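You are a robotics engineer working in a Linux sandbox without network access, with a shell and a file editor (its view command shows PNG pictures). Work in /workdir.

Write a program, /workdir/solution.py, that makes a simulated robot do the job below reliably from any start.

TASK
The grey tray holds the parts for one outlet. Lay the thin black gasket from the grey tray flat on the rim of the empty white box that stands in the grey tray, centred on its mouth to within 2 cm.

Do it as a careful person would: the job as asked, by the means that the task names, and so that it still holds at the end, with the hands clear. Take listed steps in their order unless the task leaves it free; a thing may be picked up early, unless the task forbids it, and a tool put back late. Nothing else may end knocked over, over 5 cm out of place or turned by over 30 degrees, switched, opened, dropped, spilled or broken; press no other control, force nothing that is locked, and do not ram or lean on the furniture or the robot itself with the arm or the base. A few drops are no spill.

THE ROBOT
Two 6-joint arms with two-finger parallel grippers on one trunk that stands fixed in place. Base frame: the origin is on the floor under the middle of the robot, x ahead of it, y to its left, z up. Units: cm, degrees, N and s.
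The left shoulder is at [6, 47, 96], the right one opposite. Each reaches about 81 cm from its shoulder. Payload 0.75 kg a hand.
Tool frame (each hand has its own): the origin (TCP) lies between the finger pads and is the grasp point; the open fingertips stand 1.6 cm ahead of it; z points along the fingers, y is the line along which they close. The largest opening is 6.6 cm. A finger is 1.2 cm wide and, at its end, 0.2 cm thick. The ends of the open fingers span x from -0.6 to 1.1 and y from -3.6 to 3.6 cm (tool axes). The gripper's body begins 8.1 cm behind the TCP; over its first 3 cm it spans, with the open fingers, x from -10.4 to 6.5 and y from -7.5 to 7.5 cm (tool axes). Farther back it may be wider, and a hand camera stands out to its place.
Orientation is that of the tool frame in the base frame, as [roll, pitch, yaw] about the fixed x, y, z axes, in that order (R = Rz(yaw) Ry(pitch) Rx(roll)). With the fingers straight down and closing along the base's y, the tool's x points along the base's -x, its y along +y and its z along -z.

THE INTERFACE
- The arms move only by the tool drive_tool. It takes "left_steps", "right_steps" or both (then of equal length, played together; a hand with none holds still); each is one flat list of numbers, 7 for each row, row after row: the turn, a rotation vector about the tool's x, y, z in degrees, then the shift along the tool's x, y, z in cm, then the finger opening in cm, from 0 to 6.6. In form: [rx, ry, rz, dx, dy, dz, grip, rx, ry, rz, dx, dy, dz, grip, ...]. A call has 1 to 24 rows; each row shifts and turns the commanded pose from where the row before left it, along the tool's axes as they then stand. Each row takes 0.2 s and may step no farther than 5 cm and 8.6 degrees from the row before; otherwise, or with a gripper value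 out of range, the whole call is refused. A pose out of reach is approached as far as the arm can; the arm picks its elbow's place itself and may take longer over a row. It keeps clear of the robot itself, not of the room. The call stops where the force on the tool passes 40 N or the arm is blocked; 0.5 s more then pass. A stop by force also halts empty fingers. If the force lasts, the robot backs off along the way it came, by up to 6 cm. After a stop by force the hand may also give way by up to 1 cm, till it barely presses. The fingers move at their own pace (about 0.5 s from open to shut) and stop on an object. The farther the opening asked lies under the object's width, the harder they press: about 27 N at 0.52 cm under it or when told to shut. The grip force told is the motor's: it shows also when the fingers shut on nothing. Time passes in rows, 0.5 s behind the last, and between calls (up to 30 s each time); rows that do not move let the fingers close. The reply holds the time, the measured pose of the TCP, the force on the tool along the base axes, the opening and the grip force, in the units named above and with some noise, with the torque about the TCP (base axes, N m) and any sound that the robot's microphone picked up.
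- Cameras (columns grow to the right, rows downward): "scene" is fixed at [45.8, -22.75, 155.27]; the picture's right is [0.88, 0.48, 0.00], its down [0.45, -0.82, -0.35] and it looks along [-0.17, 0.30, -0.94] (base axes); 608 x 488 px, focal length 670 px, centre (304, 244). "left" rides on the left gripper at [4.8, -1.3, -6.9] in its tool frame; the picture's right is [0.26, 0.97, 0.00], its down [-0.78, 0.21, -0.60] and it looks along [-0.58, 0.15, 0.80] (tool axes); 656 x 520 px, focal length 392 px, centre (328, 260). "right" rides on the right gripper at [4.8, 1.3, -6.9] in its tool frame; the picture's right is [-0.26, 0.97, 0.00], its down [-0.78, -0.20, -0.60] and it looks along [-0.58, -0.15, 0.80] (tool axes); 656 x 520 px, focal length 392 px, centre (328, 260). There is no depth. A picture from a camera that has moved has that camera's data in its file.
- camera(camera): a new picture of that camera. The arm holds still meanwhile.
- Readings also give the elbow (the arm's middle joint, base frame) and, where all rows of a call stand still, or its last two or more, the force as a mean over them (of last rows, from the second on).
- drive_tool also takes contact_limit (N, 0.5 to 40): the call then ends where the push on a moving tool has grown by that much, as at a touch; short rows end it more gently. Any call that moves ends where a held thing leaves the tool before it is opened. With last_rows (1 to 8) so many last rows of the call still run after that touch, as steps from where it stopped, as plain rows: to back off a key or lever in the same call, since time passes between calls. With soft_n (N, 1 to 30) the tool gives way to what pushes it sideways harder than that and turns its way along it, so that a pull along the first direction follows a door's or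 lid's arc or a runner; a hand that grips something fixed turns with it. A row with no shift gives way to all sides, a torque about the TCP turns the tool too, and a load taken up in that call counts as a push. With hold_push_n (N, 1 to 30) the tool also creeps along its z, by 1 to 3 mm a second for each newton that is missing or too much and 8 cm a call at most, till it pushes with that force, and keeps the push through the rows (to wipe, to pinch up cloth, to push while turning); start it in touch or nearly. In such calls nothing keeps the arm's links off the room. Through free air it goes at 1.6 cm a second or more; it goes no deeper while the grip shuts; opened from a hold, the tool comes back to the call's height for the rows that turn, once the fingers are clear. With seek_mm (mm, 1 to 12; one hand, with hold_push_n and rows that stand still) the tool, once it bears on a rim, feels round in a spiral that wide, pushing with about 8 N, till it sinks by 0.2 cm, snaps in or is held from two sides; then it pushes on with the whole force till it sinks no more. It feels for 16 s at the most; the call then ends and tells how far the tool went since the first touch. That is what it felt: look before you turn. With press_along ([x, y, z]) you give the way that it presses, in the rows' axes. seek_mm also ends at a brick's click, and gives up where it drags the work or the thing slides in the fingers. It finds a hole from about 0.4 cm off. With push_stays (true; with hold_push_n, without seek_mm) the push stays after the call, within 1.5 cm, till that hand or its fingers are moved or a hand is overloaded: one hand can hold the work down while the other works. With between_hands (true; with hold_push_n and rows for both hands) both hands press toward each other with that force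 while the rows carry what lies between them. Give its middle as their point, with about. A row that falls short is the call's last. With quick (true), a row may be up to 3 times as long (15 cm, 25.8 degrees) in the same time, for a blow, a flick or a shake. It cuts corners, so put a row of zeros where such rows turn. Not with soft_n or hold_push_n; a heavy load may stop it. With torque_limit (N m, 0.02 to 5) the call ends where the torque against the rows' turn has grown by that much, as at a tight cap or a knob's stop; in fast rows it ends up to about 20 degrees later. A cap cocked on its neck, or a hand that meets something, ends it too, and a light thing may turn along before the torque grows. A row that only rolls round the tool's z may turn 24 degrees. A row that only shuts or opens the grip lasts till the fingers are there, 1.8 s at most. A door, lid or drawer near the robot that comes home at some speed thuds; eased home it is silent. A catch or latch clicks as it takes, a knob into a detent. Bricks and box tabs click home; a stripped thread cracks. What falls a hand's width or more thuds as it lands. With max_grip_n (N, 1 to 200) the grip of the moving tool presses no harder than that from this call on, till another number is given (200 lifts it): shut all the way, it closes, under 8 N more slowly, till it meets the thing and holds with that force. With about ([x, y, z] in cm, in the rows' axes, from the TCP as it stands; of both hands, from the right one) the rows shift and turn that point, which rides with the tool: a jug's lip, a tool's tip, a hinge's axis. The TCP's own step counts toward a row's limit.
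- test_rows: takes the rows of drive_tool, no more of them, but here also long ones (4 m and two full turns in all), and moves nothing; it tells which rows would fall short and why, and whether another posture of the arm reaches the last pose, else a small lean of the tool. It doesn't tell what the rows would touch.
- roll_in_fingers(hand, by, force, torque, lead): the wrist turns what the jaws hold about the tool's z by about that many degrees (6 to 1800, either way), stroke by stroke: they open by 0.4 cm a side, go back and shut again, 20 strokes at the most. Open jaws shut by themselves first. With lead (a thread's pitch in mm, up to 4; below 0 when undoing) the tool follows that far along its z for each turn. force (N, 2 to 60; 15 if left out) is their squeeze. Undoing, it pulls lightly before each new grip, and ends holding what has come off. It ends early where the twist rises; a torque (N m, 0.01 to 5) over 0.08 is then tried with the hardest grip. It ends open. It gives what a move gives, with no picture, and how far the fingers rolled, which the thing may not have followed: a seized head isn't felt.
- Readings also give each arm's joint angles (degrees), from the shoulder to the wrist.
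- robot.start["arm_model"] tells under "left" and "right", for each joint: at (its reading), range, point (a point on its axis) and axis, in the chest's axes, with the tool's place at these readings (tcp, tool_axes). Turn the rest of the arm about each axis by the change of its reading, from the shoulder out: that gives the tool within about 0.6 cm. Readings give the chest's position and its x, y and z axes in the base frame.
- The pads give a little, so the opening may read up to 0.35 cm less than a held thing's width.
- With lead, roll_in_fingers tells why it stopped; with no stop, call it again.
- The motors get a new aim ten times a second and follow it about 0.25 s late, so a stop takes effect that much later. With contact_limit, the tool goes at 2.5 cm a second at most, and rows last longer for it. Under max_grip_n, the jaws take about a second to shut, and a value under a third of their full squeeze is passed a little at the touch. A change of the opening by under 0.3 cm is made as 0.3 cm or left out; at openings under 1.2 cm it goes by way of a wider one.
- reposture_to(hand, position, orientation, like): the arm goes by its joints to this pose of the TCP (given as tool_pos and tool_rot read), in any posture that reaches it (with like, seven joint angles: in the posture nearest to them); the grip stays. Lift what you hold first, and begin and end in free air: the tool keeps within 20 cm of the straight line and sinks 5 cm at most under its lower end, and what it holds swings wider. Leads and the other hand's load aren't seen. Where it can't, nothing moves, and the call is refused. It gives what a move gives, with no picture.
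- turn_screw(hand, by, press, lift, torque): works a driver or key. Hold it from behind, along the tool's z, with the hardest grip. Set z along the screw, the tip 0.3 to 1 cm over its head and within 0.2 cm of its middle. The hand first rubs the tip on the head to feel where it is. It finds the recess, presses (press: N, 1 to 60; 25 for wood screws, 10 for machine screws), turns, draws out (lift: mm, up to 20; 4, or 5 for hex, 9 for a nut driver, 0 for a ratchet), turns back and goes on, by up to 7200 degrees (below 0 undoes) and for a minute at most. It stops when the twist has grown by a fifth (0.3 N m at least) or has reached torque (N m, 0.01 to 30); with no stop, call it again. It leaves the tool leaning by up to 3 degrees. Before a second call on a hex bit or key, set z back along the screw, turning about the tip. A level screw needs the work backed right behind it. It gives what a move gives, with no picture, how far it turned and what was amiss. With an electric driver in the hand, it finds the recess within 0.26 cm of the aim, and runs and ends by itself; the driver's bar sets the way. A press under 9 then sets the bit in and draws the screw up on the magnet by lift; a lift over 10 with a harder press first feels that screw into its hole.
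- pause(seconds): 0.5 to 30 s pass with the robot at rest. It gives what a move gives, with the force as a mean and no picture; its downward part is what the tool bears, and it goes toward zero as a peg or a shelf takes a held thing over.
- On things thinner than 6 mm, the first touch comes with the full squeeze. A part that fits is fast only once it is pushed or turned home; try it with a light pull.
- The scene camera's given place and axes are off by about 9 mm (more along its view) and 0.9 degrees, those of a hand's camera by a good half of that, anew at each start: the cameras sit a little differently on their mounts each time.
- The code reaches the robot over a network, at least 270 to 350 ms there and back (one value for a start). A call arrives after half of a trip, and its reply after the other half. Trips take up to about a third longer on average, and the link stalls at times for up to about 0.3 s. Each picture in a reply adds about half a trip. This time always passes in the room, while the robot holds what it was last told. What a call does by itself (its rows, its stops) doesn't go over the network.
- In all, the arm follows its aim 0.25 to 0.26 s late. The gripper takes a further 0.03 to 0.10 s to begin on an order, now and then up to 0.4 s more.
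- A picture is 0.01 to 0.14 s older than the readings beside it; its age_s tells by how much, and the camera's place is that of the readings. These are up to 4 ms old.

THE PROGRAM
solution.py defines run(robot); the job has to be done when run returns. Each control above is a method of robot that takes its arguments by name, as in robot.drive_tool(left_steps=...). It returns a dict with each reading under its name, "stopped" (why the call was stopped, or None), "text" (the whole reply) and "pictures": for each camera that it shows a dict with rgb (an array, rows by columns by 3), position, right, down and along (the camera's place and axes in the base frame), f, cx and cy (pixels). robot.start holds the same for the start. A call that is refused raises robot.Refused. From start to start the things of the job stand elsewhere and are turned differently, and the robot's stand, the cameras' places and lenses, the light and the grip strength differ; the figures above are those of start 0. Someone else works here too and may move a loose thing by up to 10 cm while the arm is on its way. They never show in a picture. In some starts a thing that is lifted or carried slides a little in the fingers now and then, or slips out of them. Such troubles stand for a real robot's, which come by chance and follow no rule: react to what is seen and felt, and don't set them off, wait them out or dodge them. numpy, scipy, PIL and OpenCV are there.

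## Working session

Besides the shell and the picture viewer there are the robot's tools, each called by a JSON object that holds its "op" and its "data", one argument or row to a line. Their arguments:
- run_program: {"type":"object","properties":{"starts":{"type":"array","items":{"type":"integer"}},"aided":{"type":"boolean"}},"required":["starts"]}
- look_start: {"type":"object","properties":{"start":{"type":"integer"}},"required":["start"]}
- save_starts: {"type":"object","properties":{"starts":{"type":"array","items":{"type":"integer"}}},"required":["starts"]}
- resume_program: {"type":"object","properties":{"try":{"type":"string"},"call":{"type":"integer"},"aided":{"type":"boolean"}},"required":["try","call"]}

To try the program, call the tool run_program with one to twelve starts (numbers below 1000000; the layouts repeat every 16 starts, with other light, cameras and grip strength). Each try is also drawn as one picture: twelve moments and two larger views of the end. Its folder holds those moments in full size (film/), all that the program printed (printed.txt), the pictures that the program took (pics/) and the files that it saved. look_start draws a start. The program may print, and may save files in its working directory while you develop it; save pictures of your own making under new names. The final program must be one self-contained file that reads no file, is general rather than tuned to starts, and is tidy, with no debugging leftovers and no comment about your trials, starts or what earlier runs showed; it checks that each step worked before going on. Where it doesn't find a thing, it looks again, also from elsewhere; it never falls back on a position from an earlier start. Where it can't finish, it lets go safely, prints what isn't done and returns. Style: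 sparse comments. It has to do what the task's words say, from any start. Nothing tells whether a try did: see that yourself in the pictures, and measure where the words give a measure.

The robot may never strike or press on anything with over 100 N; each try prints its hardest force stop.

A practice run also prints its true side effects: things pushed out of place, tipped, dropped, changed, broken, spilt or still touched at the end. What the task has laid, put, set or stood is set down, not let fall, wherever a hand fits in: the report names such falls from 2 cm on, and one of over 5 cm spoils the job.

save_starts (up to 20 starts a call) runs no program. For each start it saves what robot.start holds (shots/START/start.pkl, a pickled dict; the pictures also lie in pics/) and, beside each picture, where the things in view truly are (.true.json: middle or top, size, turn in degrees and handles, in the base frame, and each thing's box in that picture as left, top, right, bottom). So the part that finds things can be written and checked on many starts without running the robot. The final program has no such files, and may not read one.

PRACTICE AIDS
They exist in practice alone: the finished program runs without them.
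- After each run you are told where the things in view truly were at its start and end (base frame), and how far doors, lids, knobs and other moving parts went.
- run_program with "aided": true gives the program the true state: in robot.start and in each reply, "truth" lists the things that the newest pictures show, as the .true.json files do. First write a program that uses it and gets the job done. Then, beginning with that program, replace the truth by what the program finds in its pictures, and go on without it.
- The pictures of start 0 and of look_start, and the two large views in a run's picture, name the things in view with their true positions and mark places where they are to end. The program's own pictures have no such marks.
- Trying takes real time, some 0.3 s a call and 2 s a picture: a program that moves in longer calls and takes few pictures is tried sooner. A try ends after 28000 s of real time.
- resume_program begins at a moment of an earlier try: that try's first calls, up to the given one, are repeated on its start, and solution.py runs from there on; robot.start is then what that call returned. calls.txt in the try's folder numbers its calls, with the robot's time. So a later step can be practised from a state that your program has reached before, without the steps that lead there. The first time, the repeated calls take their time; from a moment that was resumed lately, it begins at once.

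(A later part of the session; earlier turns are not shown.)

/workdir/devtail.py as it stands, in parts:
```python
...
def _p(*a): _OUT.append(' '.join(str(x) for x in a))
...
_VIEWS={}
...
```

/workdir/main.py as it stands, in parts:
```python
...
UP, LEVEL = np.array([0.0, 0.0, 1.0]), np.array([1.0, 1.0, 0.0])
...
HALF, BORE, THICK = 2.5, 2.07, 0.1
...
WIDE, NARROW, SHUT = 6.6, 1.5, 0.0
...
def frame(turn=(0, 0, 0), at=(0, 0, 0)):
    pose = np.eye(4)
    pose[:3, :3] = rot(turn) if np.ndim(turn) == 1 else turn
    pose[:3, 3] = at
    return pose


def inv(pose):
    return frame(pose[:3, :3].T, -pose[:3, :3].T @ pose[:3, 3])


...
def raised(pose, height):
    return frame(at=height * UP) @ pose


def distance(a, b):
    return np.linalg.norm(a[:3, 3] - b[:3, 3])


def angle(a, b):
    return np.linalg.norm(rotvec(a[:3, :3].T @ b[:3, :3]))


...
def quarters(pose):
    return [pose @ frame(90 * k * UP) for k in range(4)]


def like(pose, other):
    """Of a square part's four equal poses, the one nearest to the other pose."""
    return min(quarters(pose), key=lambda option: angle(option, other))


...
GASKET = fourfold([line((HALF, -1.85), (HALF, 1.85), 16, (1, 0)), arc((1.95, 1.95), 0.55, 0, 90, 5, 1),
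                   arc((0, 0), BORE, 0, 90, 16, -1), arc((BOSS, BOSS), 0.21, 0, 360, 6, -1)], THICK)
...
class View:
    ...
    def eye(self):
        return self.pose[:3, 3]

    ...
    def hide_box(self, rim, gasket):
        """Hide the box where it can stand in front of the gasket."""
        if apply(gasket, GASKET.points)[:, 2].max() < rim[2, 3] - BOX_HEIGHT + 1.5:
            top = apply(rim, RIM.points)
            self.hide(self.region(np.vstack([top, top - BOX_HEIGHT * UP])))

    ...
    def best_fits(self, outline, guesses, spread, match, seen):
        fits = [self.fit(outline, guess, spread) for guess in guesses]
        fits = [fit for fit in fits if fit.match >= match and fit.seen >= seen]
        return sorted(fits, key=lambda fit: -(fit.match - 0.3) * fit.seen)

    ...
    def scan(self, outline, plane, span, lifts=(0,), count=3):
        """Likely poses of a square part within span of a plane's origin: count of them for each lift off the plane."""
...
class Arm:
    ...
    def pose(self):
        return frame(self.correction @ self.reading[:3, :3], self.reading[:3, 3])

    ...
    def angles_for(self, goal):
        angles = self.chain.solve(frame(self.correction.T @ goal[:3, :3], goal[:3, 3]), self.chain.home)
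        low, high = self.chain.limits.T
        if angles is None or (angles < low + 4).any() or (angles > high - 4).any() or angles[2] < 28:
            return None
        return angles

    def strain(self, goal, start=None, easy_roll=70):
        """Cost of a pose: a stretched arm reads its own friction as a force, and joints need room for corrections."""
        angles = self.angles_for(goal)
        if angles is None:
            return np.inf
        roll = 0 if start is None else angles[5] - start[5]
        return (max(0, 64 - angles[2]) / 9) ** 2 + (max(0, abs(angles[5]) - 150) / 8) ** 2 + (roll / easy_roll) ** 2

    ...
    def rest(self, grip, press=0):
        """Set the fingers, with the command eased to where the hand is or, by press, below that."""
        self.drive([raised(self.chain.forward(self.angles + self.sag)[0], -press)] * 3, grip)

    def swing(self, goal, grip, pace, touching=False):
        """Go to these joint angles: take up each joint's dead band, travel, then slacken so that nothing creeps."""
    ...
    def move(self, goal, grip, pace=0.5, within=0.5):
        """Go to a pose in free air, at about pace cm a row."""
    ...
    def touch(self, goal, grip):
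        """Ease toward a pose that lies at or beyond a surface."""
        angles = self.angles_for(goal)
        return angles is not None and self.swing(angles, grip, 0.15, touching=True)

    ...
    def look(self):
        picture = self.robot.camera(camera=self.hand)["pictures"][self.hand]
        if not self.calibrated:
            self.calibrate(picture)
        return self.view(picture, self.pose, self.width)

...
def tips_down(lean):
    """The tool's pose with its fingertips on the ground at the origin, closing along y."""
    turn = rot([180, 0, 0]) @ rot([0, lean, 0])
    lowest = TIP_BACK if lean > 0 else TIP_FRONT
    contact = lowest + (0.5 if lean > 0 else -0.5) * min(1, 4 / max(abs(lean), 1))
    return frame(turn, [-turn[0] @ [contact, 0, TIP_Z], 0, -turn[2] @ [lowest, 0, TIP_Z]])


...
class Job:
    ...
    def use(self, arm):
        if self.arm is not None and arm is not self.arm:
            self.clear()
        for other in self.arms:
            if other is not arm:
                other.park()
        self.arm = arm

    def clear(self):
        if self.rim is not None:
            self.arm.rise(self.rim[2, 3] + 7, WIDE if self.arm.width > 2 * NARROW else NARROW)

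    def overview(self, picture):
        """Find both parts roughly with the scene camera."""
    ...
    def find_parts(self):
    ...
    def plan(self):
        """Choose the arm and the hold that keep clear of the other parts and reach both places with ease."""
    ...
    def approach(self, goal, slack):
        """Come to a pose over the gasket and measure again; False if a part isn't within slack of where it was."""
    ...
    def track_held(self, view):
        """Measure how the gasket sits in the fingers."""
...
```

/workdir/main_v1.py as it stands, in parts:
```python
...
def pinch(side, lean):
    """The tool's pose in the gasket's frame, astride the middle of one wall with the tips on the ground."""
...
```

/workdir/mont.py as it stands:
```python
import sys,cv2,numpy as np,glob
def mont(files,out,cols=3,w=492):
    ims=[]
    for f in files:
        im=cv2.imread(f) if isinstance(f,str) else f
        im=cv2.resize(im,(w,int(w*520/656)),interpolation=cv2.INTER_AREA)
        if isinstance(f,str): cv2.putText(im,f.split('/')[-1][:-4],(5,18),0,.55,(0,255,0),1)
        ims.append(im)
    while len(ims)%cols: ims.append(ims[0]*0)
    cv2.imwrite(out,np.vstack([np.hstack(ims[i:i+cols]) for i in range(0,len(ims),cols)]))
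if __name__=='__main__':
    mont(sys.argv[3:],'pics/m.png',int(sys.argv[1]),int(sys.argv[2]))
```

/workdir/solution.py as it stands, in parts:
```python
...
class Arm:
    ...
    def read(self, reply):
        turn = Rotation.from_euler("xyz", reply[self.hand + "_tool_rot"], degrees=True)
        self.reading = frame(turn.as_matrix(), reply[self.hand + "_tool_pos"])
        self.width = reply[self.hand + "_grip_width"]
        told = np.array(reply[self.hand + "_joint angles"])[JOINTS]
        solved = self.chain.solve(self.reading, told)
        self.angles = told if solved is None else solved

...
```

```bash
cd /workdir && head -60 runs/011_start6/trace.txt | cut -c1-220; ls runs/011_start6 | head -30 | tr '\n' ' '; python mont.py 2 800 $(ls runs/011_start6/ov*.jpg | sed -n 2,7p)
```

```text
#0 best_fits (0.1s) RIM [39.74 -0.91 83.59]y-0.2t1.3 m1.00 s1.00
#0 best_fits (0.0s) GASKET [41.99 -7.89 78.87]y83.7t1.8 m1.00 s1.00
#0 overview (2.3s) -> True rim [39.74 -0.91 83.59]y-0.2t0.0 gasket [41.89 -7.9  79.39]y83.7t0.0
#0 plan (0.3s) right cost 2.2 lean 6 toolx [0.11 0.99 0.1 ] at [-2.29  0.09  1.58]
#1 swing (0.0s) l t7.5 q[15  4 85  1 90 15] dq[-0.41 -0.82  0.25  0.8  -0.32 -0.46] dp[-0.11  0.02  0.42] F8 w6.61
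#3 swing (0.0s) r t16.3 q[41 29 69 27 70 94] dq[-0.05 -0.09  0.04 -0.14 -0.03 -0.  ] dp[ 0.05 -0.07  0.04] F1 w6.61
  truth [('gasket', [42.7, -10.6, 78.4], -96.0, 0), ('socket box rim', [40.5, -3.5, 82.5], -180.0, None)]
#4 best_fits (0.0s) other [ 4.61  1.25 -7.46]y-0.4t0.2 m1.00 s1.00
#4 best_fits (0.1s) RIM [40.44 -3.62 82.86]y0.5t0.9 m1.00 s1.00
#4 best_fits (0.2s) GASKET [ 42.9  -10.78  78.53]y84.4t0.6 m1.00 s1.00
#4 measure (2.5s) -> True rim [40.68 -3.79 82.82]y-0.2t0.3 gasket [ 42.84 -10.9   78.56]y83.7t0.3 corr [-0.71 -0.86 -0.69]
#4 plan (0.3s) right cost 0.0 lean 3 toolx [0.11 0.99 0.06] at [-2.3  -0.    1.57]
#5 swing (0.0s) r t25.0 q[ 45  34  79   3  65 139] dq[ 0.09  0.54 -0.52 -0.21  0.26  0.09] dp[ 0.06  0.08 -0.22] F6 w1.51
  truth [('gasket', [42.7, -10.6, 78.4], -96.0, 0), ('socket box rim', [40.5, -3.5, 82.5], -180.0, None)]
#6 best_fits (0.1s) RIM [40.44 -3.8  82.34]y-0.7t0.3 m0.98 s0.26
#6 best_fits (0.0s) GASKET [ 42.66 -10.94  78.48]y83.3t0.2 m1.00 s0.95
#6 approach (0.3s) -> True rim [40.5  -3.83 82.74]y-0.2t0.3 gasket [ 42.66 -10.94  78.48]y83.3t0.2 corr [-0.71 -0.86 -0.69]
#7 swing (0.0s) r t28.9 q[ 45  37  82   4  58 140] dq[ 0.01 -0.04 -0.04 -0.07 -0.38  0.24] dp[0.13 0.1  0.06] F10 w1.51
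  truth [('gasket', [42.7, -10.6, 78.4], -96.0, 0), ('socket box rim', [40.5, -3.5, 82.5], -180.0, None)]
#8 best_fits (0.1s) RIM [40.48 -3.8  82.44]y-0.9t0.4 m0.89 s0.23
#8 best_fits (0.0s) GASKET [ 42.69 -10.95  78.51]y83.0t0.2 m1.00 s0.83
#8 approach (0.3s) -> True rim [40.53 -3.84 82.77]y-0.2t0.3 gasket [ 42.69 -10.95  78.51]y83.0t0.2 corr [-0.71 -0.86 -0.69]
#9 swing (0.0s) r t34.2 q[ 45  39  83   4  56 139] dq[ 0.04 -0.74  0.23 -0.11 -0.22  0.19] dp[0.1  0.09 0.53] F5 w1.51
#12 swing (0.0s) r t40.0 q[ 45  38  83   3  56 139] dq[-0.04 -0.07  0.37 -0.24 -0.49 -0.12] dp[ 0.05 -0.11 -0.11] F16 w0.0
  truth [('gasket', [43.0, -10.6, 78.4], -96.0, 0), ('socket box rim', [41.0, -3.3, 82.5], 180.0, None)]
#13 best_fits (0.1s) GASKET [ 43.01 -10.99  78.53]y82.8t0.5 m1.00 s0.69
#13 track_held (0.2s) True held [-0.22  2.09  2.6 ] n [ 0.07  0.03 -1.  ]
#14 swing (0.0s) r t44.0 q[ 45  39  83   4  57 139] dq[ 0.   -0.08  0.15  0.13  0.03  0.  ] dp[-0.08 -0.03  0.  ] F3 w0.0
#16 swing (0.0s) r t47.8 q[ 45  37  82   4  59 140] dq[-0.05 -0.15  0.24 -0.04  0.01  0.04] dp[-0.04 -0.12  0.01] F2 w1.51
  truth [('gasket', [45.0, -11.3, 78.4], -88.0, 0), ('socket box rim', [41.1, -3.3, 82.5], 180.0, None)]
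#17 best_fits (0.0s) RIM 
#17 best_fits (0.0s) GASKET [ 44.98 -11.67  78.48]y90.6t0.2 m0.97 s0.87
#17 approach (0.2s) -> False rim [40.53 -3.84 82.77]y-0.2t0.3 gasket [ 42.69 -10.95  78.51]y83.0t0.2 corr [-0.71 -0.86 -0.69]
#18 swing (0.0s) r t53.6 q[ 44  40  81   6  58 138] dq[ 0.09 -0.89 -0.08 -0.04  0.02  0.23] dp[0.16 0.25 0.81] F10 w1.51
#21 swing (0.0s) r t59.5 q[ 44  39  80   6  58 137] dq[-0.01 -0.07  0.06  0.    0.01 -0.01] dp[-0.01 -0.02  0.03] F2 w0.0
  truth [('gasket', [45.2, -11.0, 78.4], -88.0, 0), ('socket box rim', [41.2, -3.1, 82.5], -180.0, None)]
#22 best_fits (0.0s) GASKET 
#22 track_held (0.2s) False held [0.17 2.28 1.58] n [ 0.05  0.   -1.  ]
#23 swing (0.0s) r t63.9 q[ 45  39  82   4  57 139] dq[-0.01  0.14 -0.23  0.12  0.19  0.01] dp[ 0.01  0.05 -0.02] F6 w0.0
#25 swing (0.0s) r t68.7 q[ 45  38  82   4  59 140] dq[ 0.02  0.23 -0.28 -0.13  0.08  0.17] dp[ 0.07  0.04 -0.08] F1 w1.51
  truth [('gasket', [45.2, -11.0, 78.4], -88.0, 0), ('socket box rim', [41.2, -3.1, 82.5], -180.0, None)]
#26 best_fits (0.1s) RIM 
#26 best_fits (0.0s) GASKET [ 45.2  -11.42  78.49]y90.8t0.1 m0.98 s0.88
#26 approach (0.2s) -> False rim [40.53 -3.84 82.77]y-0.2t0.3 gasket [ 42.69 -10.95  78.51]y83.0t0.2 corr [-0.71 -0.86 -0.69]
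#27 swing (0.0s) r t74.1 q[ 46  39  83   2  55 141] dq[-0.21 -0.2  -0.75  0.21  0.6  -0.12] dp[0.31 0.15 0.52] F3 w1.51
#30 swing (0.0s) r t80.0 q[ 46  38  83   2  56 141] dq[ 0.   -0.03  0.09 -0.    0.07  0.3 ] dp[-0.05 -0.05 -0.02] F1 w0.0
  truth [('gasket', [45.3, -10.9, 78.4], -88.0, 0), ('socket box rim', [41.3, -3.0, 82.5], -180.0, None)]
#31 best_fits (0.1s) GASKET 
#31 track_held (0.3s) False held [0.17 2.28 1.58] n [ 0.05  0.   -1.  ]
#32 swing (0.0s) r t83.8 q[ 45  39  82   4  57 140] dq[ 0.1  -0.    0.09  0.2  -0.08  0.16] dp[-0.12  0.08 -0.04] F2 w0.0
#34 swing (0.0s) r t87.6 q[ 45  37  82   4  59 139] dq[-0.08  0.05  0.06  0.21 -0.08 -0.33] dp[-0.01 -0.02 -0.07] F9 w1.51
  truth [('gasket', [45.3, -10.9, 78.4], -88.0, 0), ('socket box rim', [41.3, -3.0, 82.5], -180.0, None)]
#35 best_fits (0.1s) RIM 
#35 best_fits (0.0s) GASKET [ 45.26 -11.27  78.47]y90.7t0.2 m0.97 s0.89
#35 approach (0.2s) -> False rim [40.53 -3.84 82.77]y-0.2t0.3 gasket [ 42.69 -10.95  78.51]y83.0t0.2 corr [-0.71 -0.86 -0.69]
#36 swing (0.0s) r t93.0 q[ 44  40  80   6  58 137] dq[ 0.03 -0.7  -0.38  0.04  0.09 -0.07] dp[0.26 0.31 0.79] F9 w1.48
#39 swing (0.0s) r t98.9 q[ 44  39  80   6  58 137] dq[ 0.03  0.24 -0.19 -0.17 -0.05  0.12] dp[ 0.06  0.03 -0.13] F4 w0.0
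  truth [('gasket', [45.6, -10.5, 78.4], -89.0, 0), ('socket box rim', [41.7, -2.6, 82.5], -180.0, None)]
#40 best_fits (0.1s) GASKET 
#40 track_held (0.2s) False held [0.17 2.28 1.58] n [ 0.05  0.   -1.  ]
calls.txt film film.png log.pkl ov000.jpg ov004.jpg ov006.jpg ov008.jpg ov013.jpg ov017.jpg ov022.jpg ov026.jpg ov031.jpg ov035.jpg ov040.jpg ov044.jpg ov049.jpg ov053.jpg ov058.jpg ov062.jpg ov067.jpg ov071.jpg ov076.jpg ov080.jpg ov085.jpg ov089.jpg ov094.jpg ov098.jpg ov103.jpg ov107.jpg 
```

View /workdir/pics/m.png

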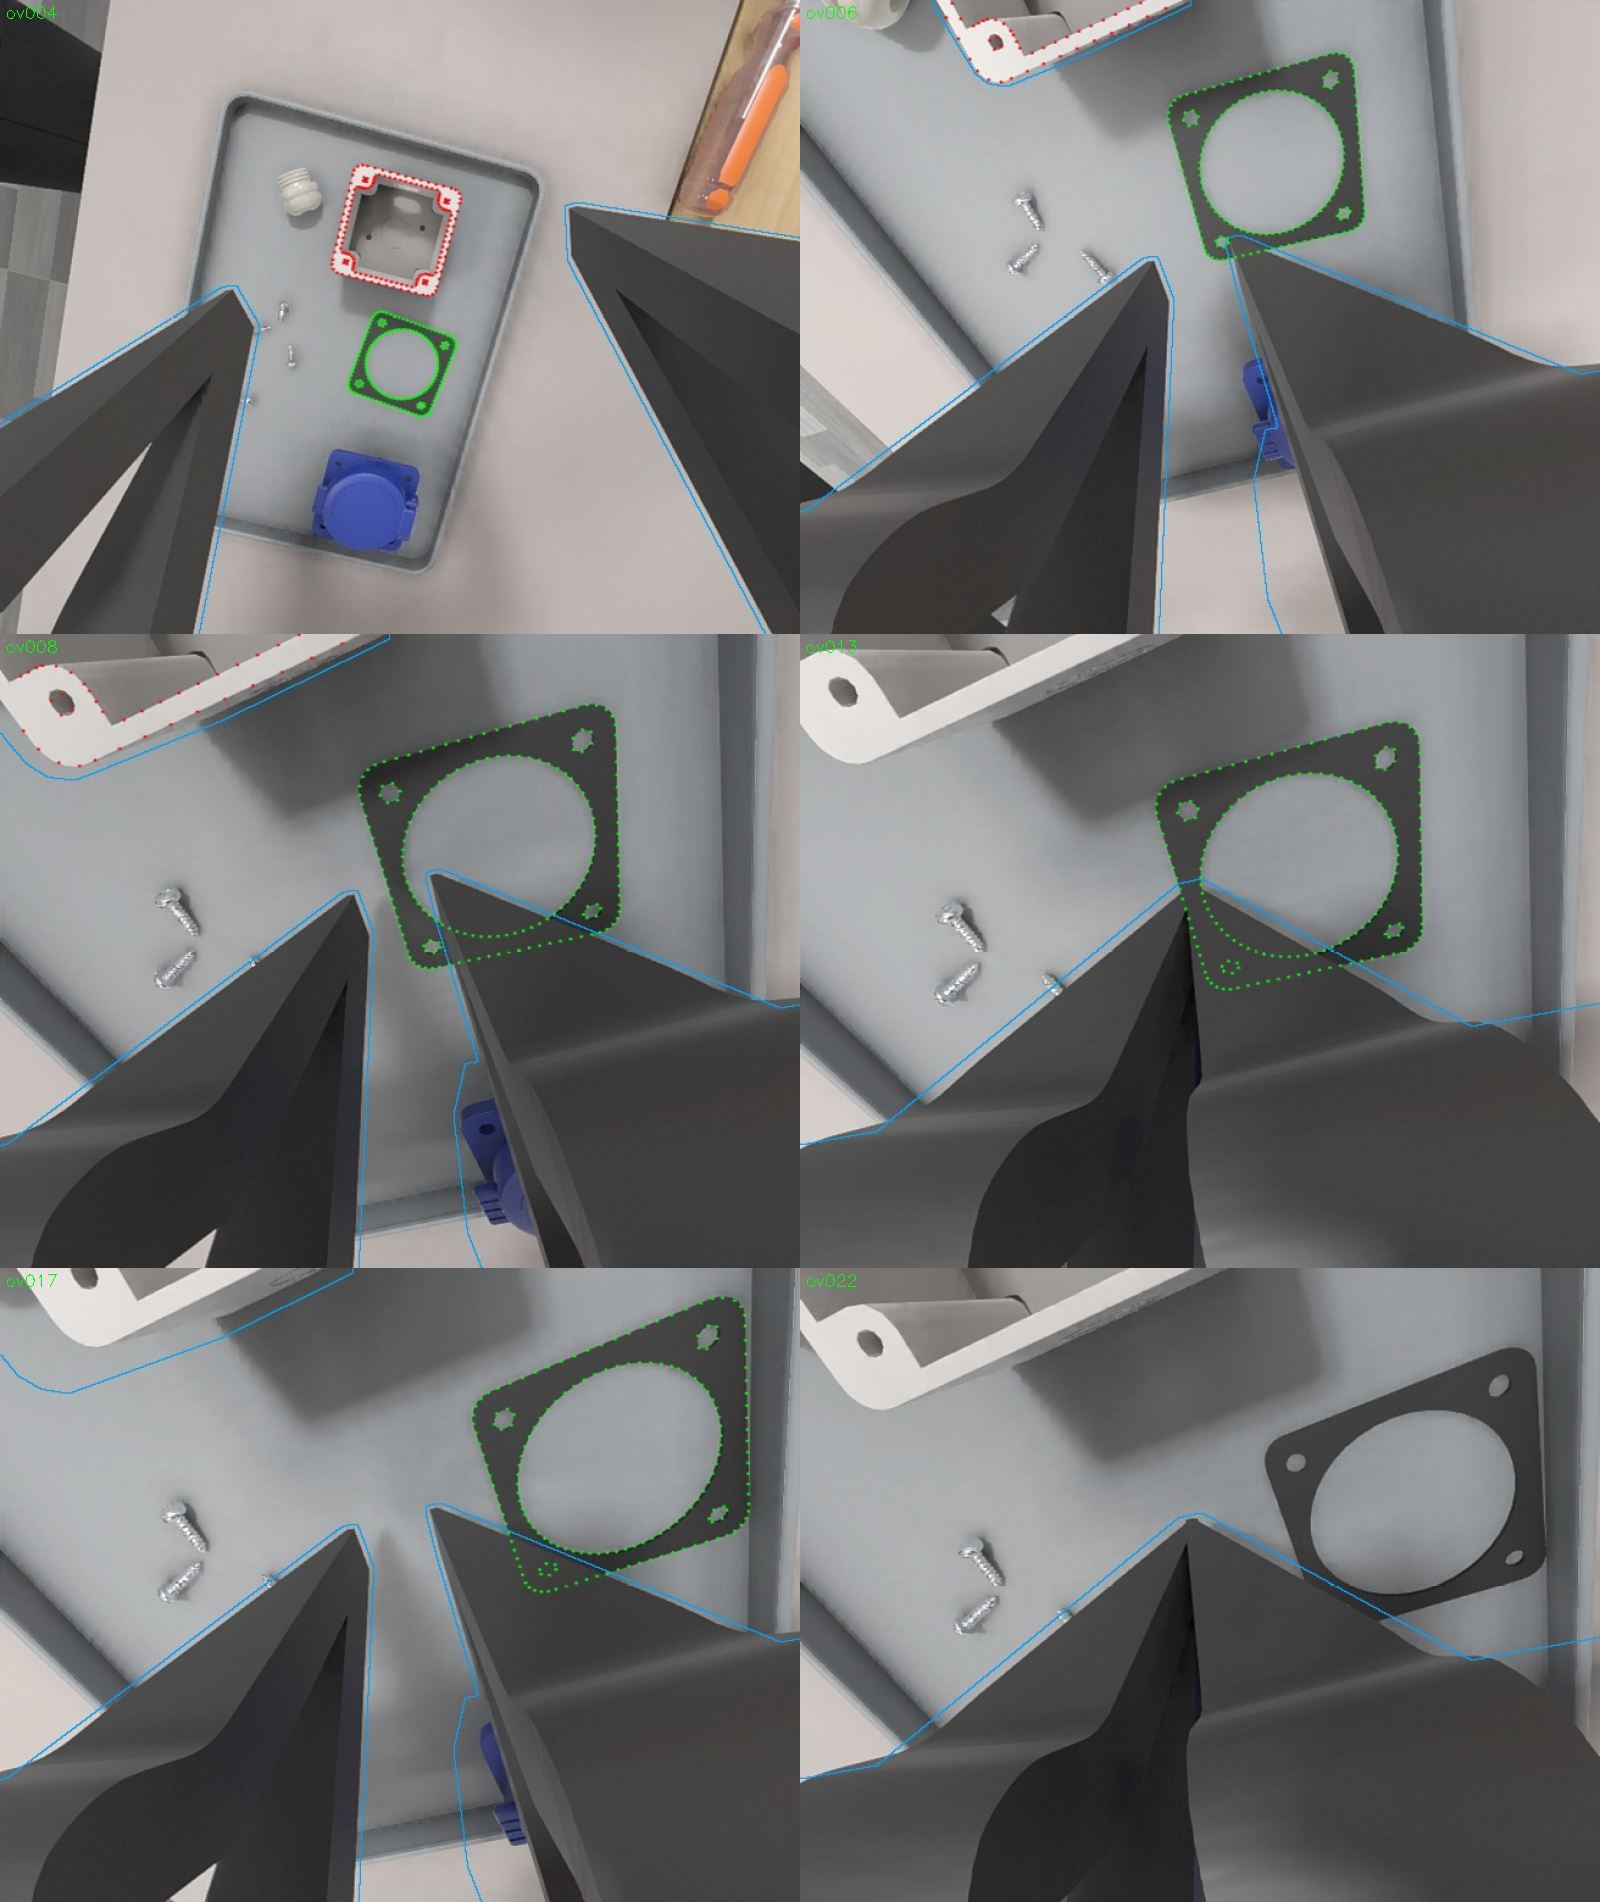

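```bash
cd /workdir && cat > pe2.py <<'E'
import pickle,glob,sys,numpy as np,re
def load(pat):
  out=[]
  for d in sorted(glob.glob(f'runs/{pat}/pinch.pkl')):
    R=pickle.load(open(d,'rb')); T=open(d[:-9]+'trace.txt').read()
    pl=re.findall(r'plan \(.*?\) (.*)',T)[-1]
    ap=re.findall(r'approach \(.*?\) -> (\w+)',T)[1:]
    for r,a in zip(R,ap): r['valid']=a=='True'; r['run']=d[5:-10]; r['pl']=pl
    out.append(R)
  return out
if __name__=='__main__':
  for R in load(sys.argv[1]):
    print(R[0]['run'],R[0]['pl'][:50],' '.join(('S' if r['tray'][2]>.15 else 'H' if r['w']>0.15 else 'x' if r['valid'] else '.')+f"{r['v']}" for r in R))
E
python pe2.py '011_*'; python pe2.py '010_*'; python pe2.py '009_*'; grep -h "_VAR=" runs/009*/../../solution.py | tail -1
```

```text
011_start11 right cost 15.4 lean 24 toolx [0.1  0.91 0.41] at  H0 H1 H0 H1 H0 x1 H0 H1 H0 x1 .0 .1 .0 .1 .0 .1 .0 .1 .0 .1
011_start12 left cost 0.5 lean 3 toolx [ 0.09  0.99 -0.05] at  H0 H1 H0 H1 H0 H1 .0 H1 H0 H1 H0 H1 .0 .1 .0 .1 .0 .1 .0 .1
011_start13 left cost 0.0 lean 0 toolx [0.1  1.   0.01] at [-2 H0 H1 H0 H1 H0 x1 H0 H1 H0 x1 .0 .1 .0 .1 .0 .1 .0 .1 .0 .1
011_start14 left cost 1.1 lean 15 toolx [-0.11 -0.96  0.25] at H0 x1 H0 H1 H0 H1 H0 H1 H0 H1 H0 H1 H0 H1 x0 x1 H0 H1 H0 H1
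011_start16 right cost 8.4 lean 18 toolx [-0.1  -0.95 -0.31] a H0 x1 .0 .1 .0 .1 .0 H1 H0 S1
011_start5 right cost 0.4 lean 3 toolx [-0.1  -0.99 -0.06] at H0 H1 .0 H1 H0 H1 H0 H1 H0 H1 H0 S1
011_start6 right cost 0.0 lean 3 toolx [0.11 0.99 0.06] at [- x0 .1 .0 .1 .0 .1 .0 .1 .0 .1 .0 .1 .0 .1 .0 .1 .0 .1 .0 .1
011_start9 left cost 6.7 lean 21 toolx [-0.1  -0.93  0.36] at x0 H1 H0 H1 H0 H1 H0 x1 H0 H1 H0 x1 x0 H1 x0 .1 .0 .1 .0 .1
010_start18 right cost 1.6 lean 18 toolx [0.1  0.95 0.31] at [ H0 H1 H2 H3 H0 H1 H2 H3 H0 H1 x2 H3 H0 H1 H2 H3 x0 H1 H2 H3 H0 H1 .2 H3 H0 .1 .2 .3 .0 H1 .2 .3
010_start20 right cost 1.6 lean 15 toolx [0.09 0.96 0.26] at [ H0 H1 H2 H3 H0 H1 H2 H3 H0 H1 H2 H3 H0 H1 x2
010_start21 right cost 0.5 lean 3 toolx [-0.12 -0.99 -0.06] at H0 H1 H2 H3 H0 H1 H2 H3 H0 H1 x2 H3 H0 H1 H2 x3 H0 H1 H2 H3 H0 H1 H2 H3 H0 H1 H2 S3
010_start24 left cost 1.2 lean 15 toolx [-0.11 -0.96  0.26] at H0 H1 x2 H3 H0 H1 x2 H3 H0 H1 H2 H3 H0 H1 x2 H3 H0 H1 H2 x3 H0 H1 x2 H3 H0 H1 x2 H3 H0 x1 x2 H3
010_start29 left cost 0.0 lean 0 toolx [0.1 1.  0. ] at [-2.29 H0 H1 H2 H3 H0 H1 H2 H3 H0 H1 H2 H3 H0 H1 H2 H3 H0 H1 x2 H3 H0 H1 H2 H3 H0 H1 H2 H3 H0 H1 H2 H3
010_start31 right cost 5.9 lean 24 toolx [0.09 0.91 0.41] at [ H0 H1 H2 H3 H0 H1 H2 H3 H0 x1 H2 H3 H0 H1 x2 H3 H0 H1 .2 H3 .0 H1 .2 H3 H0 H1 .2 H3 .0
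009_start20 right cost 1.7 lean 15 toolx [0.09 0.96 0.26] at [ H0 H1 H2 H3 H0 H1 H2 H3 H0 H1 H2 S3
009_start21 right cost 0.5 lean 3 toolx [-0.12 -0.99 -0.06] at H0 H1 H2 x3 H0 H1 x2 x3 H0 H1 x2 H3 H0 H1 H2 H3 x0 H1 S2
009_start22 right cost 0.0 lean 0 toolx [ 0.12  0.99 -0.  ] at H0 H1 H2 H3 H0 H1 x2 H3 H0 H1 H2 H3 H0 H1 H2 H3 H0 H1 H2 H3 H0 H1 H2 H3 H0 H1 H2 H3 H0 H1 H2 H3
009_start29 left cost 0.0 lean 0 toolx [-0.1 -1.  -0. ] at [-2 H0 H1 H2 H3 H0 H1 x2 H3 H0 H1 H2 H3 H0 H1 H2 H3 H0 H1 H2 H3 H0 H1 x2 H3 H0 H1 H2 H3 H0 H1 H2 x3
_CYCLES=20; _VAR=[(0.55,0.55,0,1.5),(0.8,0.85,0,1.5)]
```

```bash
cd /workdir && ls runs/010_start29 | grep -v ov; python - <<'E'
import pickle,numpy as np
from pe2 import load
for run in('009_start29','010_start29'):
    L=pickle.load(open(f'runs/{run}/log.pkl','rb'))
    print(run)
    for i,(n,k,r) in enumerate(L[8:46]):
        if n=='drive_tool':
            st=np.array(k['left_steps']).reshape(-1,7)
            if len(st)==3: print('  ',i+8,st[0,3:].round(2),{a:b for a,b in k.items() if 'steps' not in a},r['left_grip_width'],r['left_grip_force'],end=';')
        elif n=='camera' and L[i+7][2]['left_grip_width']>1: print()
    print()
for pat in('009_*','010_*','011_*'):
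    A=[r for R in load(pat) for r in R if r['valid']]
    for v in sorted({r['v'] for r in A}):
        B=[r for r in A if r['v']==v]; H=[r for r in B if r['w']>.15]
        print(pat,v,len(B),len(H),'F',np.percentile([r['F'] for r in H],[10,50,90]),'w1',np.percentile([r.get('w1',r['w']) for r in H],[0,10,25,50,75,90]), 'tray',np.percentile([np.hypot(*r['tray'][:2]) for r in B],[50,90]).round(2))
E
```

```text
calls.txt
film
film.png
log.pkl
pics
pinch.pkl
printed.txt
solution.py
trace.txt
009_start29

   10 [-0.06 -0.13  0.01  1.5 ] {} 1.55 0.7;   11 [ 0.01 -0.   -0.01  0.  ] {'max_grip_n': 200} 0.42 25.9;   15 [-0.1  -0.05 -0.06  1.5 ] {} 1.52 0.1;
   19 [-0.02 -0.18 -0.22  1.5 ] {} 1.52 0.2;   20 [ 0.01 -0.01 -0.01  0.25] {'max_grip_n': 200} 0.45 9.1;   24 [-0.05  0.04 -0.04  1.5 ] {} 1.46 0.1;
   28 [ 0.13 -0.21 -0.26  1.5 ] {} 1.45 0.0;   29 [ 0.06 -0.08  0.01  0.  ] {'max_grip_n': 6} 0.43 15.9;   33 [-0.16 -0.1   0.01  1.5 ] {} 1.47 0.1;
   37 [ 0.07 -0.23 -0.38  1.5 ] {} 1.48 0.3;   38 [ 0.05 -0.05  0.    0.  ] {'max_grip_n': 200} 0.4 26.7;   42 [-0.03 -0.02 -0.06  1.5 ] {} 1.5 0.0;

010_start29


   12 [-0.08  0.14 -0.14  1.5 ] {} 1.56 0.7;   13 [-0.1   0.11 -0.02  0.2 ] {} 0.53 13.9;   17 [ 0.12 -0.07 -0.    1.5 ] {} 1.53 0.0;
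   21 [-0.22  0.23 -0.21  0.75] {} 0.84 0.1;   22 [-0.07  0.1  -0.01  0.2 ] {} 0.44 11.4;   26 [0.03 0.18 0.01 1.5 ] {} 1.55 0.0;
   30 [-0.08  0.18 -0.1   0.75] {} 0.75 0.1;   31 [-0.14  0.12 -0.03  0.31] {} 0.47 6.5;   33 [ 0.01  0.03 -0.01  0.  ] {} 0.4 26.3;   36 [-0.03 -0.06 -0.21  1.5 ] {} 1.5 0.1;
   40 [-0.19  0.16 -0.47  0.75] {} 0.82 0.0;   41 [-0.08 -0.01 -0.02  0.2 ] {} 0.44 11.1;   45 [ 0.05  0.08 -0.    1.5 ] {} 1.54 0.0;
009_* 0 23 22 F [25.91 32.35 32.9 ] w1 [0.26   0.28   0.39   0.395  0.4275 0.449 ] tray [0.28 0.7 ]
009_* 1 24 24 F [ 6.79  8.9  13.39] w1 [0.35 0.36 0.44 0.46 0.47 0.47] tray [0.17 0.41]
009_* 2 24 18 F [ 5.67  7.65 15.83] w1 [0.31  0.347 0.47  0.47  0.47  0.47 ] tray [0.14 0.27]
009_* 3 23 20 F [26.   32.75 33.32] w1 [0.28 0.28 0.39 0.4  0.42 0.43] tray [0.14 0.31]
010_* 0 36 35 F [ 5.22  8.3  13.74] w1 [0.28 0.34 0.34 0.36 0.44 0.45] tray [0.22 0.73]
010_* 1 36 34 F [ 0.03  7.9  14.04] w1 [0.17  0.229 0.34  0.35  0.44  0.44 ] tray [0.32 0.63]
010_* 2 35 24 F [3.06 5.2  9.74] w1 [0.27  0.36  0.36  0.385 0.47  0.47 ] tray [0.22 0.58]
010_* 3 33 31 F [ 0.1  8.5 16.7] w1 [0.17 0.21 0.34 0.35 0.44 0.45] tray [0.2  0.44]
011_* 0 37 32 F [21.9  28.95 32.99] w1 [0.27  0.271 0.28  0.29  0.42  0.42 ] tray [0.14 0.72]
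011_* 1 36 25 F [24.44 28.9  33.1 ] w1 [0.23 0.27 0.28 0.29 0.38 0.42] tray [0.39 0.86]
```

```bash
cd /workdir && tail -qn1 runs/009_start29/solution.py runs/010_start29/solution.py; python - <<'E'
import pickle,numpy as np
from pe2 import load
for pat in('009_*','010_*','011_*'):
  for R in load(pat):
    print(R[0]['run'],R[0]['pl'].split('toolx')[0],' '.join(f"{r['v']}:{int(round(100*r.get('w1',r['w'])))}" for r in R if r['valid']))
E
```

```text
_CYCLES=32; _VAR=[(.5,.5,0,200),(.5,.3,.25,200),(.5,.3,0,6),(.5,.1,0,200)]
_CYCLES=32; _VAR=[(.5,.35,.2,1.5),(.5,.35,.2,.75),(.5,.35,.31,.75),(.5,.1,.2,.75)]
009_start20 right cost 1.7 lean 15  0:28 1:35 2:31 3:28 0:28 1:35 2:34 3:28 0:28 1:36 2:35 3:28
009_start21 right cost 0.5 lean 3  0:39 1:36 2:47 3:0 1:47 2:0 3:0 0:26 1:44 2:0 3:42 0:44 1:44 2:44 3:42 0:0 1:44 2:0
009_start22 right cost 0.0 lean 0  0:47 1:47 2:47 3:43 0:39 1:47 2:0 3:39 0:43 1:47 2:47 3:39 0:39 1:47 2:47 3:43 0:39 1:47 2:47 3:39 0:39 1:51 2:47 3:39 0:39 1:47 2:47 3:39 0:39 1:47 2:47 3:39
009_start29 left cost 0.0 lean 0  0:42 1:46 2:47 3:40 0:40 1:46 2:0 3:40 0:45 1:45 2:48 3:42 0:41 1:45 2:47 3:40 0:44 1:46 2:47 3:41 0:41 1:45 2:0 3:43 0:40 1:46 2:47 3:41 0:49 1:45 2:47 3:0
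010_start18 right cost 1.6 lean 18  0:34 1:34 2:38 3:36 0:34 1:34 2:36 3:34 0:34 1:34 2:38 3:36 0:34 1:36 2:38 3:36 0:8 1:34 2:38 3:36 0:36 1:21
010_start20 right cost 1.6 lean 15  0:34 1:35 2:27 3:34 0:34 1:34 2:38 3:34 0:34 1:34 2:27 3:34 0:34 1:20 2:41
010_start21 right cost 0.5 lean 3  0:42 1:34 2:36 3:34 0:44 1:42 2:47 3:44 0:44 1:44 2:36 2:47 3:13 0:44 1:44 2:44 3:44 0:44 1:42 2:36 3:21 0:34 1:44 2:44 3:21
010_start24 left cost 1.2 lean 15  0:36 1:36 2:22 3:34 0:36 1:22 2:34 3:20 0:36 1:25 2:39 3:17 0:36 1:28 2:42 3:34 0:34 1:17 2:39 3:14 0:34 1:25 2:28 3:36 0:36 1:36 2:25 3:25 0:28 1:14 2:34 3:20
010_start29 left cost 0.0 lean 0  0:53 1:44 2:47 3:44 0:44 1:44 2:47 3:46 0:45 1:44 2:47 3:44 0:49 1:44 2:47 3:44 0:44 1:44 2:34 3:45 0:45 1:48 3:47 0:47 1:46 2:51 3:48 0:45 1:49 2:45 3:44
010_start31 right cost 5.9 lean 24  0:36 1:34 2:36 3:34 0:34 1:35 2:36 3:35 0:35 1:13 2:36 3:34 0:34 1:34 2:40
011_start11 right cost 15.4 lean 24  0:28 1:28 0:28 1:28 0:28 1:0 0:28 1:28 0:28 1:0
011_start12 left cost 0.5 lean 3  0:42 1:38
011_start13 left cost 0.0 lean 0  0:42 1:42 0:45 1:42 0:51 1:0 0:42 1:42 0:42 1:0
011_start14 left cost 1.1 lean 15  0:29 1:0 0:29 1:29 0:29 1:29 0:29 1:29 0:29 1:29 0:29 1:29 0:29 1:29 0:0 1:0 0:29 1:29 0:29 1:29
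011_start16 right cost 8.4 lean 18  0:28 1:0 0:28 1:0
011_start5 right cost 0.4 lean 3  0:40 1:23 1:51 0:42 1:42 0:34 1:29 0:42 1:40 0:42 1:0
011_start6 right cost 0.0 lean 3  0:0
011_start9 left cost 6.7 lean 21  0:0 1:27 0:27 1:27 0:30 1:27 0:27 1:0 0:27 1:30 0:27 1:0 0:0 1:27 0:0
```

```bash
cd /workdir && cat > dev_pinch2.py <<'E'

def _truth(name):
    T=[x[2] for x in _LOG if x[0]=='camera'][-1]['truth']
    return ([x for x in T if x['name']==name and x.get('centre',x.get('top'))[0]<58]+[None])[0]
def _slim():
    _VIEWS.clear()
    for x in _LOG[1:-3]: x[2].pop('pictures',None)
def _work(s):
    s.overview(s.robot.start["pictures"]["scene"]); s.use(s.plan().arm); s.find_parts(); p=s.plan()
    if p.arm is not s.arm: s.use(p.arm); s.find_parts(); p=s.plan()
    a=s.arm; g=np.random.default_rng(int(abs(s.rim[:3,3].sum())*1000)); R=[]
    bases=[w@frame(y*UP,[(HALF+BORE)/2,0,-THICK/2]) for w in quarters(np.eye(4)) for y in(-90,90)]
    base=min(bases,key=lambda b:distance(b@tips_down(0),p.hold)+angle(b@tips_down(0),p.hold)/20)
    G0=s.gasket.copy(); T0=np.array(_truth('grey parts tray')['centre']); sgn=1 if p.hold[2,0]>-0.1 else -1
    s.approach(raised(s.gasket@p.hold,5.8),1.7)
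    def see(span=5):
        v=a.look(); v.hide_box(s.rim,s.gasket)
        f=v.best_fits(GASKET,v.scan(GASKET,s.gasket,span,count=2)+[s.gasket],(1,1,.4,1,1,8),.7,.25)
        return like(f[0].pose,G0) if f else None
    for i in range(_CYCLES):
        V=_VAR[i%len(_VAR)]; off=g.uniform(*V.get('off',(0,0))); lean=sgn*V['lean']+g.uniform(-1,1)*V.get('dl',0); grip=V['grip']
        hold=base@frame(at=[off*sgn,0,0])@tips_down(lean)
        if a.strain(s.gasket@hold)>14: continue
        ok=False
        for k in range(3):
            a.move(s.gasket@raised(hold,1.5),NARROW,pace=.5,within=.35); G=see(7)
            if G is None: a.move(raised(a.pose,4),NARROW); G=see(9)
            if G is None: break
            ok=distance(G,s.gasket)<.8 and a.pose[2,3]<G[2,3]+4; s.gasket=G
            if ok: break
        if not ok: _p('LOST'); break
        t0=_truth('grey parts tray'); g0=_truth('gasket')
        if t0['centre'][2]>78.85 or g0['tilt']>2: _p('BAD BEFORE',t0,g0); break
        a.touch(s.gasket@raised(hold,-V['depth']),NARROW); a.rest(NARROW,V['press']); z0=a.pose[2,3]
        G=see(); rel=None if G is None else inv(G@base)@a.pose
        a.rest(grip,V['press']); L=_LOG[-1][2]; dz=a.pose[2,3]-z0; w0=a.width
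        s.grasp,s.held=a.pose,inv(hold)
        a.swing(a.angles_for(raised(a.pose,1.2)),grip,0.2); ok=s.track_held(a.look()); t1=_truth('grey parts tray'); g1=_truth('gasket')
        dt=np.array(t1['centre'])-t0['centre'] if t0 and t1 else np.zeros(3)
        out='S' if dt[2]>.15 else 'H' if g1 and g1['centre'][2]>78.9 and a.width>grip+.04 else 'x'
        R.append(dict(v=i%len(_VAR),out=out,off=off,lean=lean,sgn=sgn,rel=rel,side=np.sign((inv(base))[1,3]),dz=dz,w0=w0,w=a.width,F=L[a.hand+'_grip_force'],ok=ok,held=s.held,held0=inv(hold),tray=dt,g=g1,g0=g0,q=a.angles))
        _pk.dump(R,open('pinch.pkl','wb'))
        if out=='S': a.rest(NARROW); break
        drift=(np.array(t1['centre'])-T0)*LEVEL
        if out=='H':
            s.gasket=frame(G0[:3,:3],np.r_[(G0[:3,3]+drift)[:2],s.gasket[2,3]])
            a.swing(a.angles_for(raised(s.gasket@hold,.5)),grip,.3)
        s.held=None; a.rest(NARROW)
        if np.linalg.norm(drift)>1.5:
            c=frame(at=s.gasket[:3,3]-(s.gasket@base)[:3,3])@s.gasket@hold
            a.move(raised(a.pose,.8),NARROW); a.move(raised(c,1),NARROW); a.touch(raised(c,-.8),NARROW); a.touch(frame(at=-1.3*drift)@raised(c,-.8),NARROW); a.move(raised(a.pose,1.5),NARROW)
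            s.gasket=frame(at=-drift)@s.gasket
        _slim()
    s.held=None
Job.work=_work
E
cat main.py devtail.py dev_pinch2.py > solution.py; echo "_CYCLES=90; _VAR=[dict(lean=18,off=(-.6,.6),grip=0,depth=.45,press=.35),dict(lean=18,off=(-.6,.6),grip=.15,depth=.45,press=.35),dict(lean=0,dl=3,off=(-.2,.2),grip=0,depth=.45,press=.35),dict(lean=0,dl=3,off=(-.2,.2),grip=.22,depth=.45,press=.35)]" >> solution.py
cat > pe3.py <<'E'
import pickle,glob,sys,numpy as np
def load(pat):
    return [[dict(r,run=d[5:-10]) for r in pickle.load(open(d,'rb'))] for d in sorted(glob.glob(f'runs/{pat}/pinch.pkl'))]
if __name__=='__main__':
    RR=load(sys.argv[1])
    for R in RR: print(R[0]['run'],len(R),R[0]['sgn'],''.join('.' if r['out']=='H' else r['out']+str(r['v']) for r in R))
    A=sum(RR,[])
    for v in sorted({r['v'] for r in A}):
        B=[r for r in A if r['v']==v]; H=[r for r in B if r['out']=='H']
        print(v,'n',len(B),'miss',sum(r['out']=='x' for r in B),'sunk',sum(r['out']=='S' for r in B),'F',np.percentile([r['F'] for r in H],[10,50,90]).round(),'w',np.percentile([r['w'] for r in H],[0,10,50,90,100]).round(2),'tray',np.percentile([np.hypot(*r['tray'][:2]) for r in B],[50,90]).round(2))
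E
```

```text
(no output)
```

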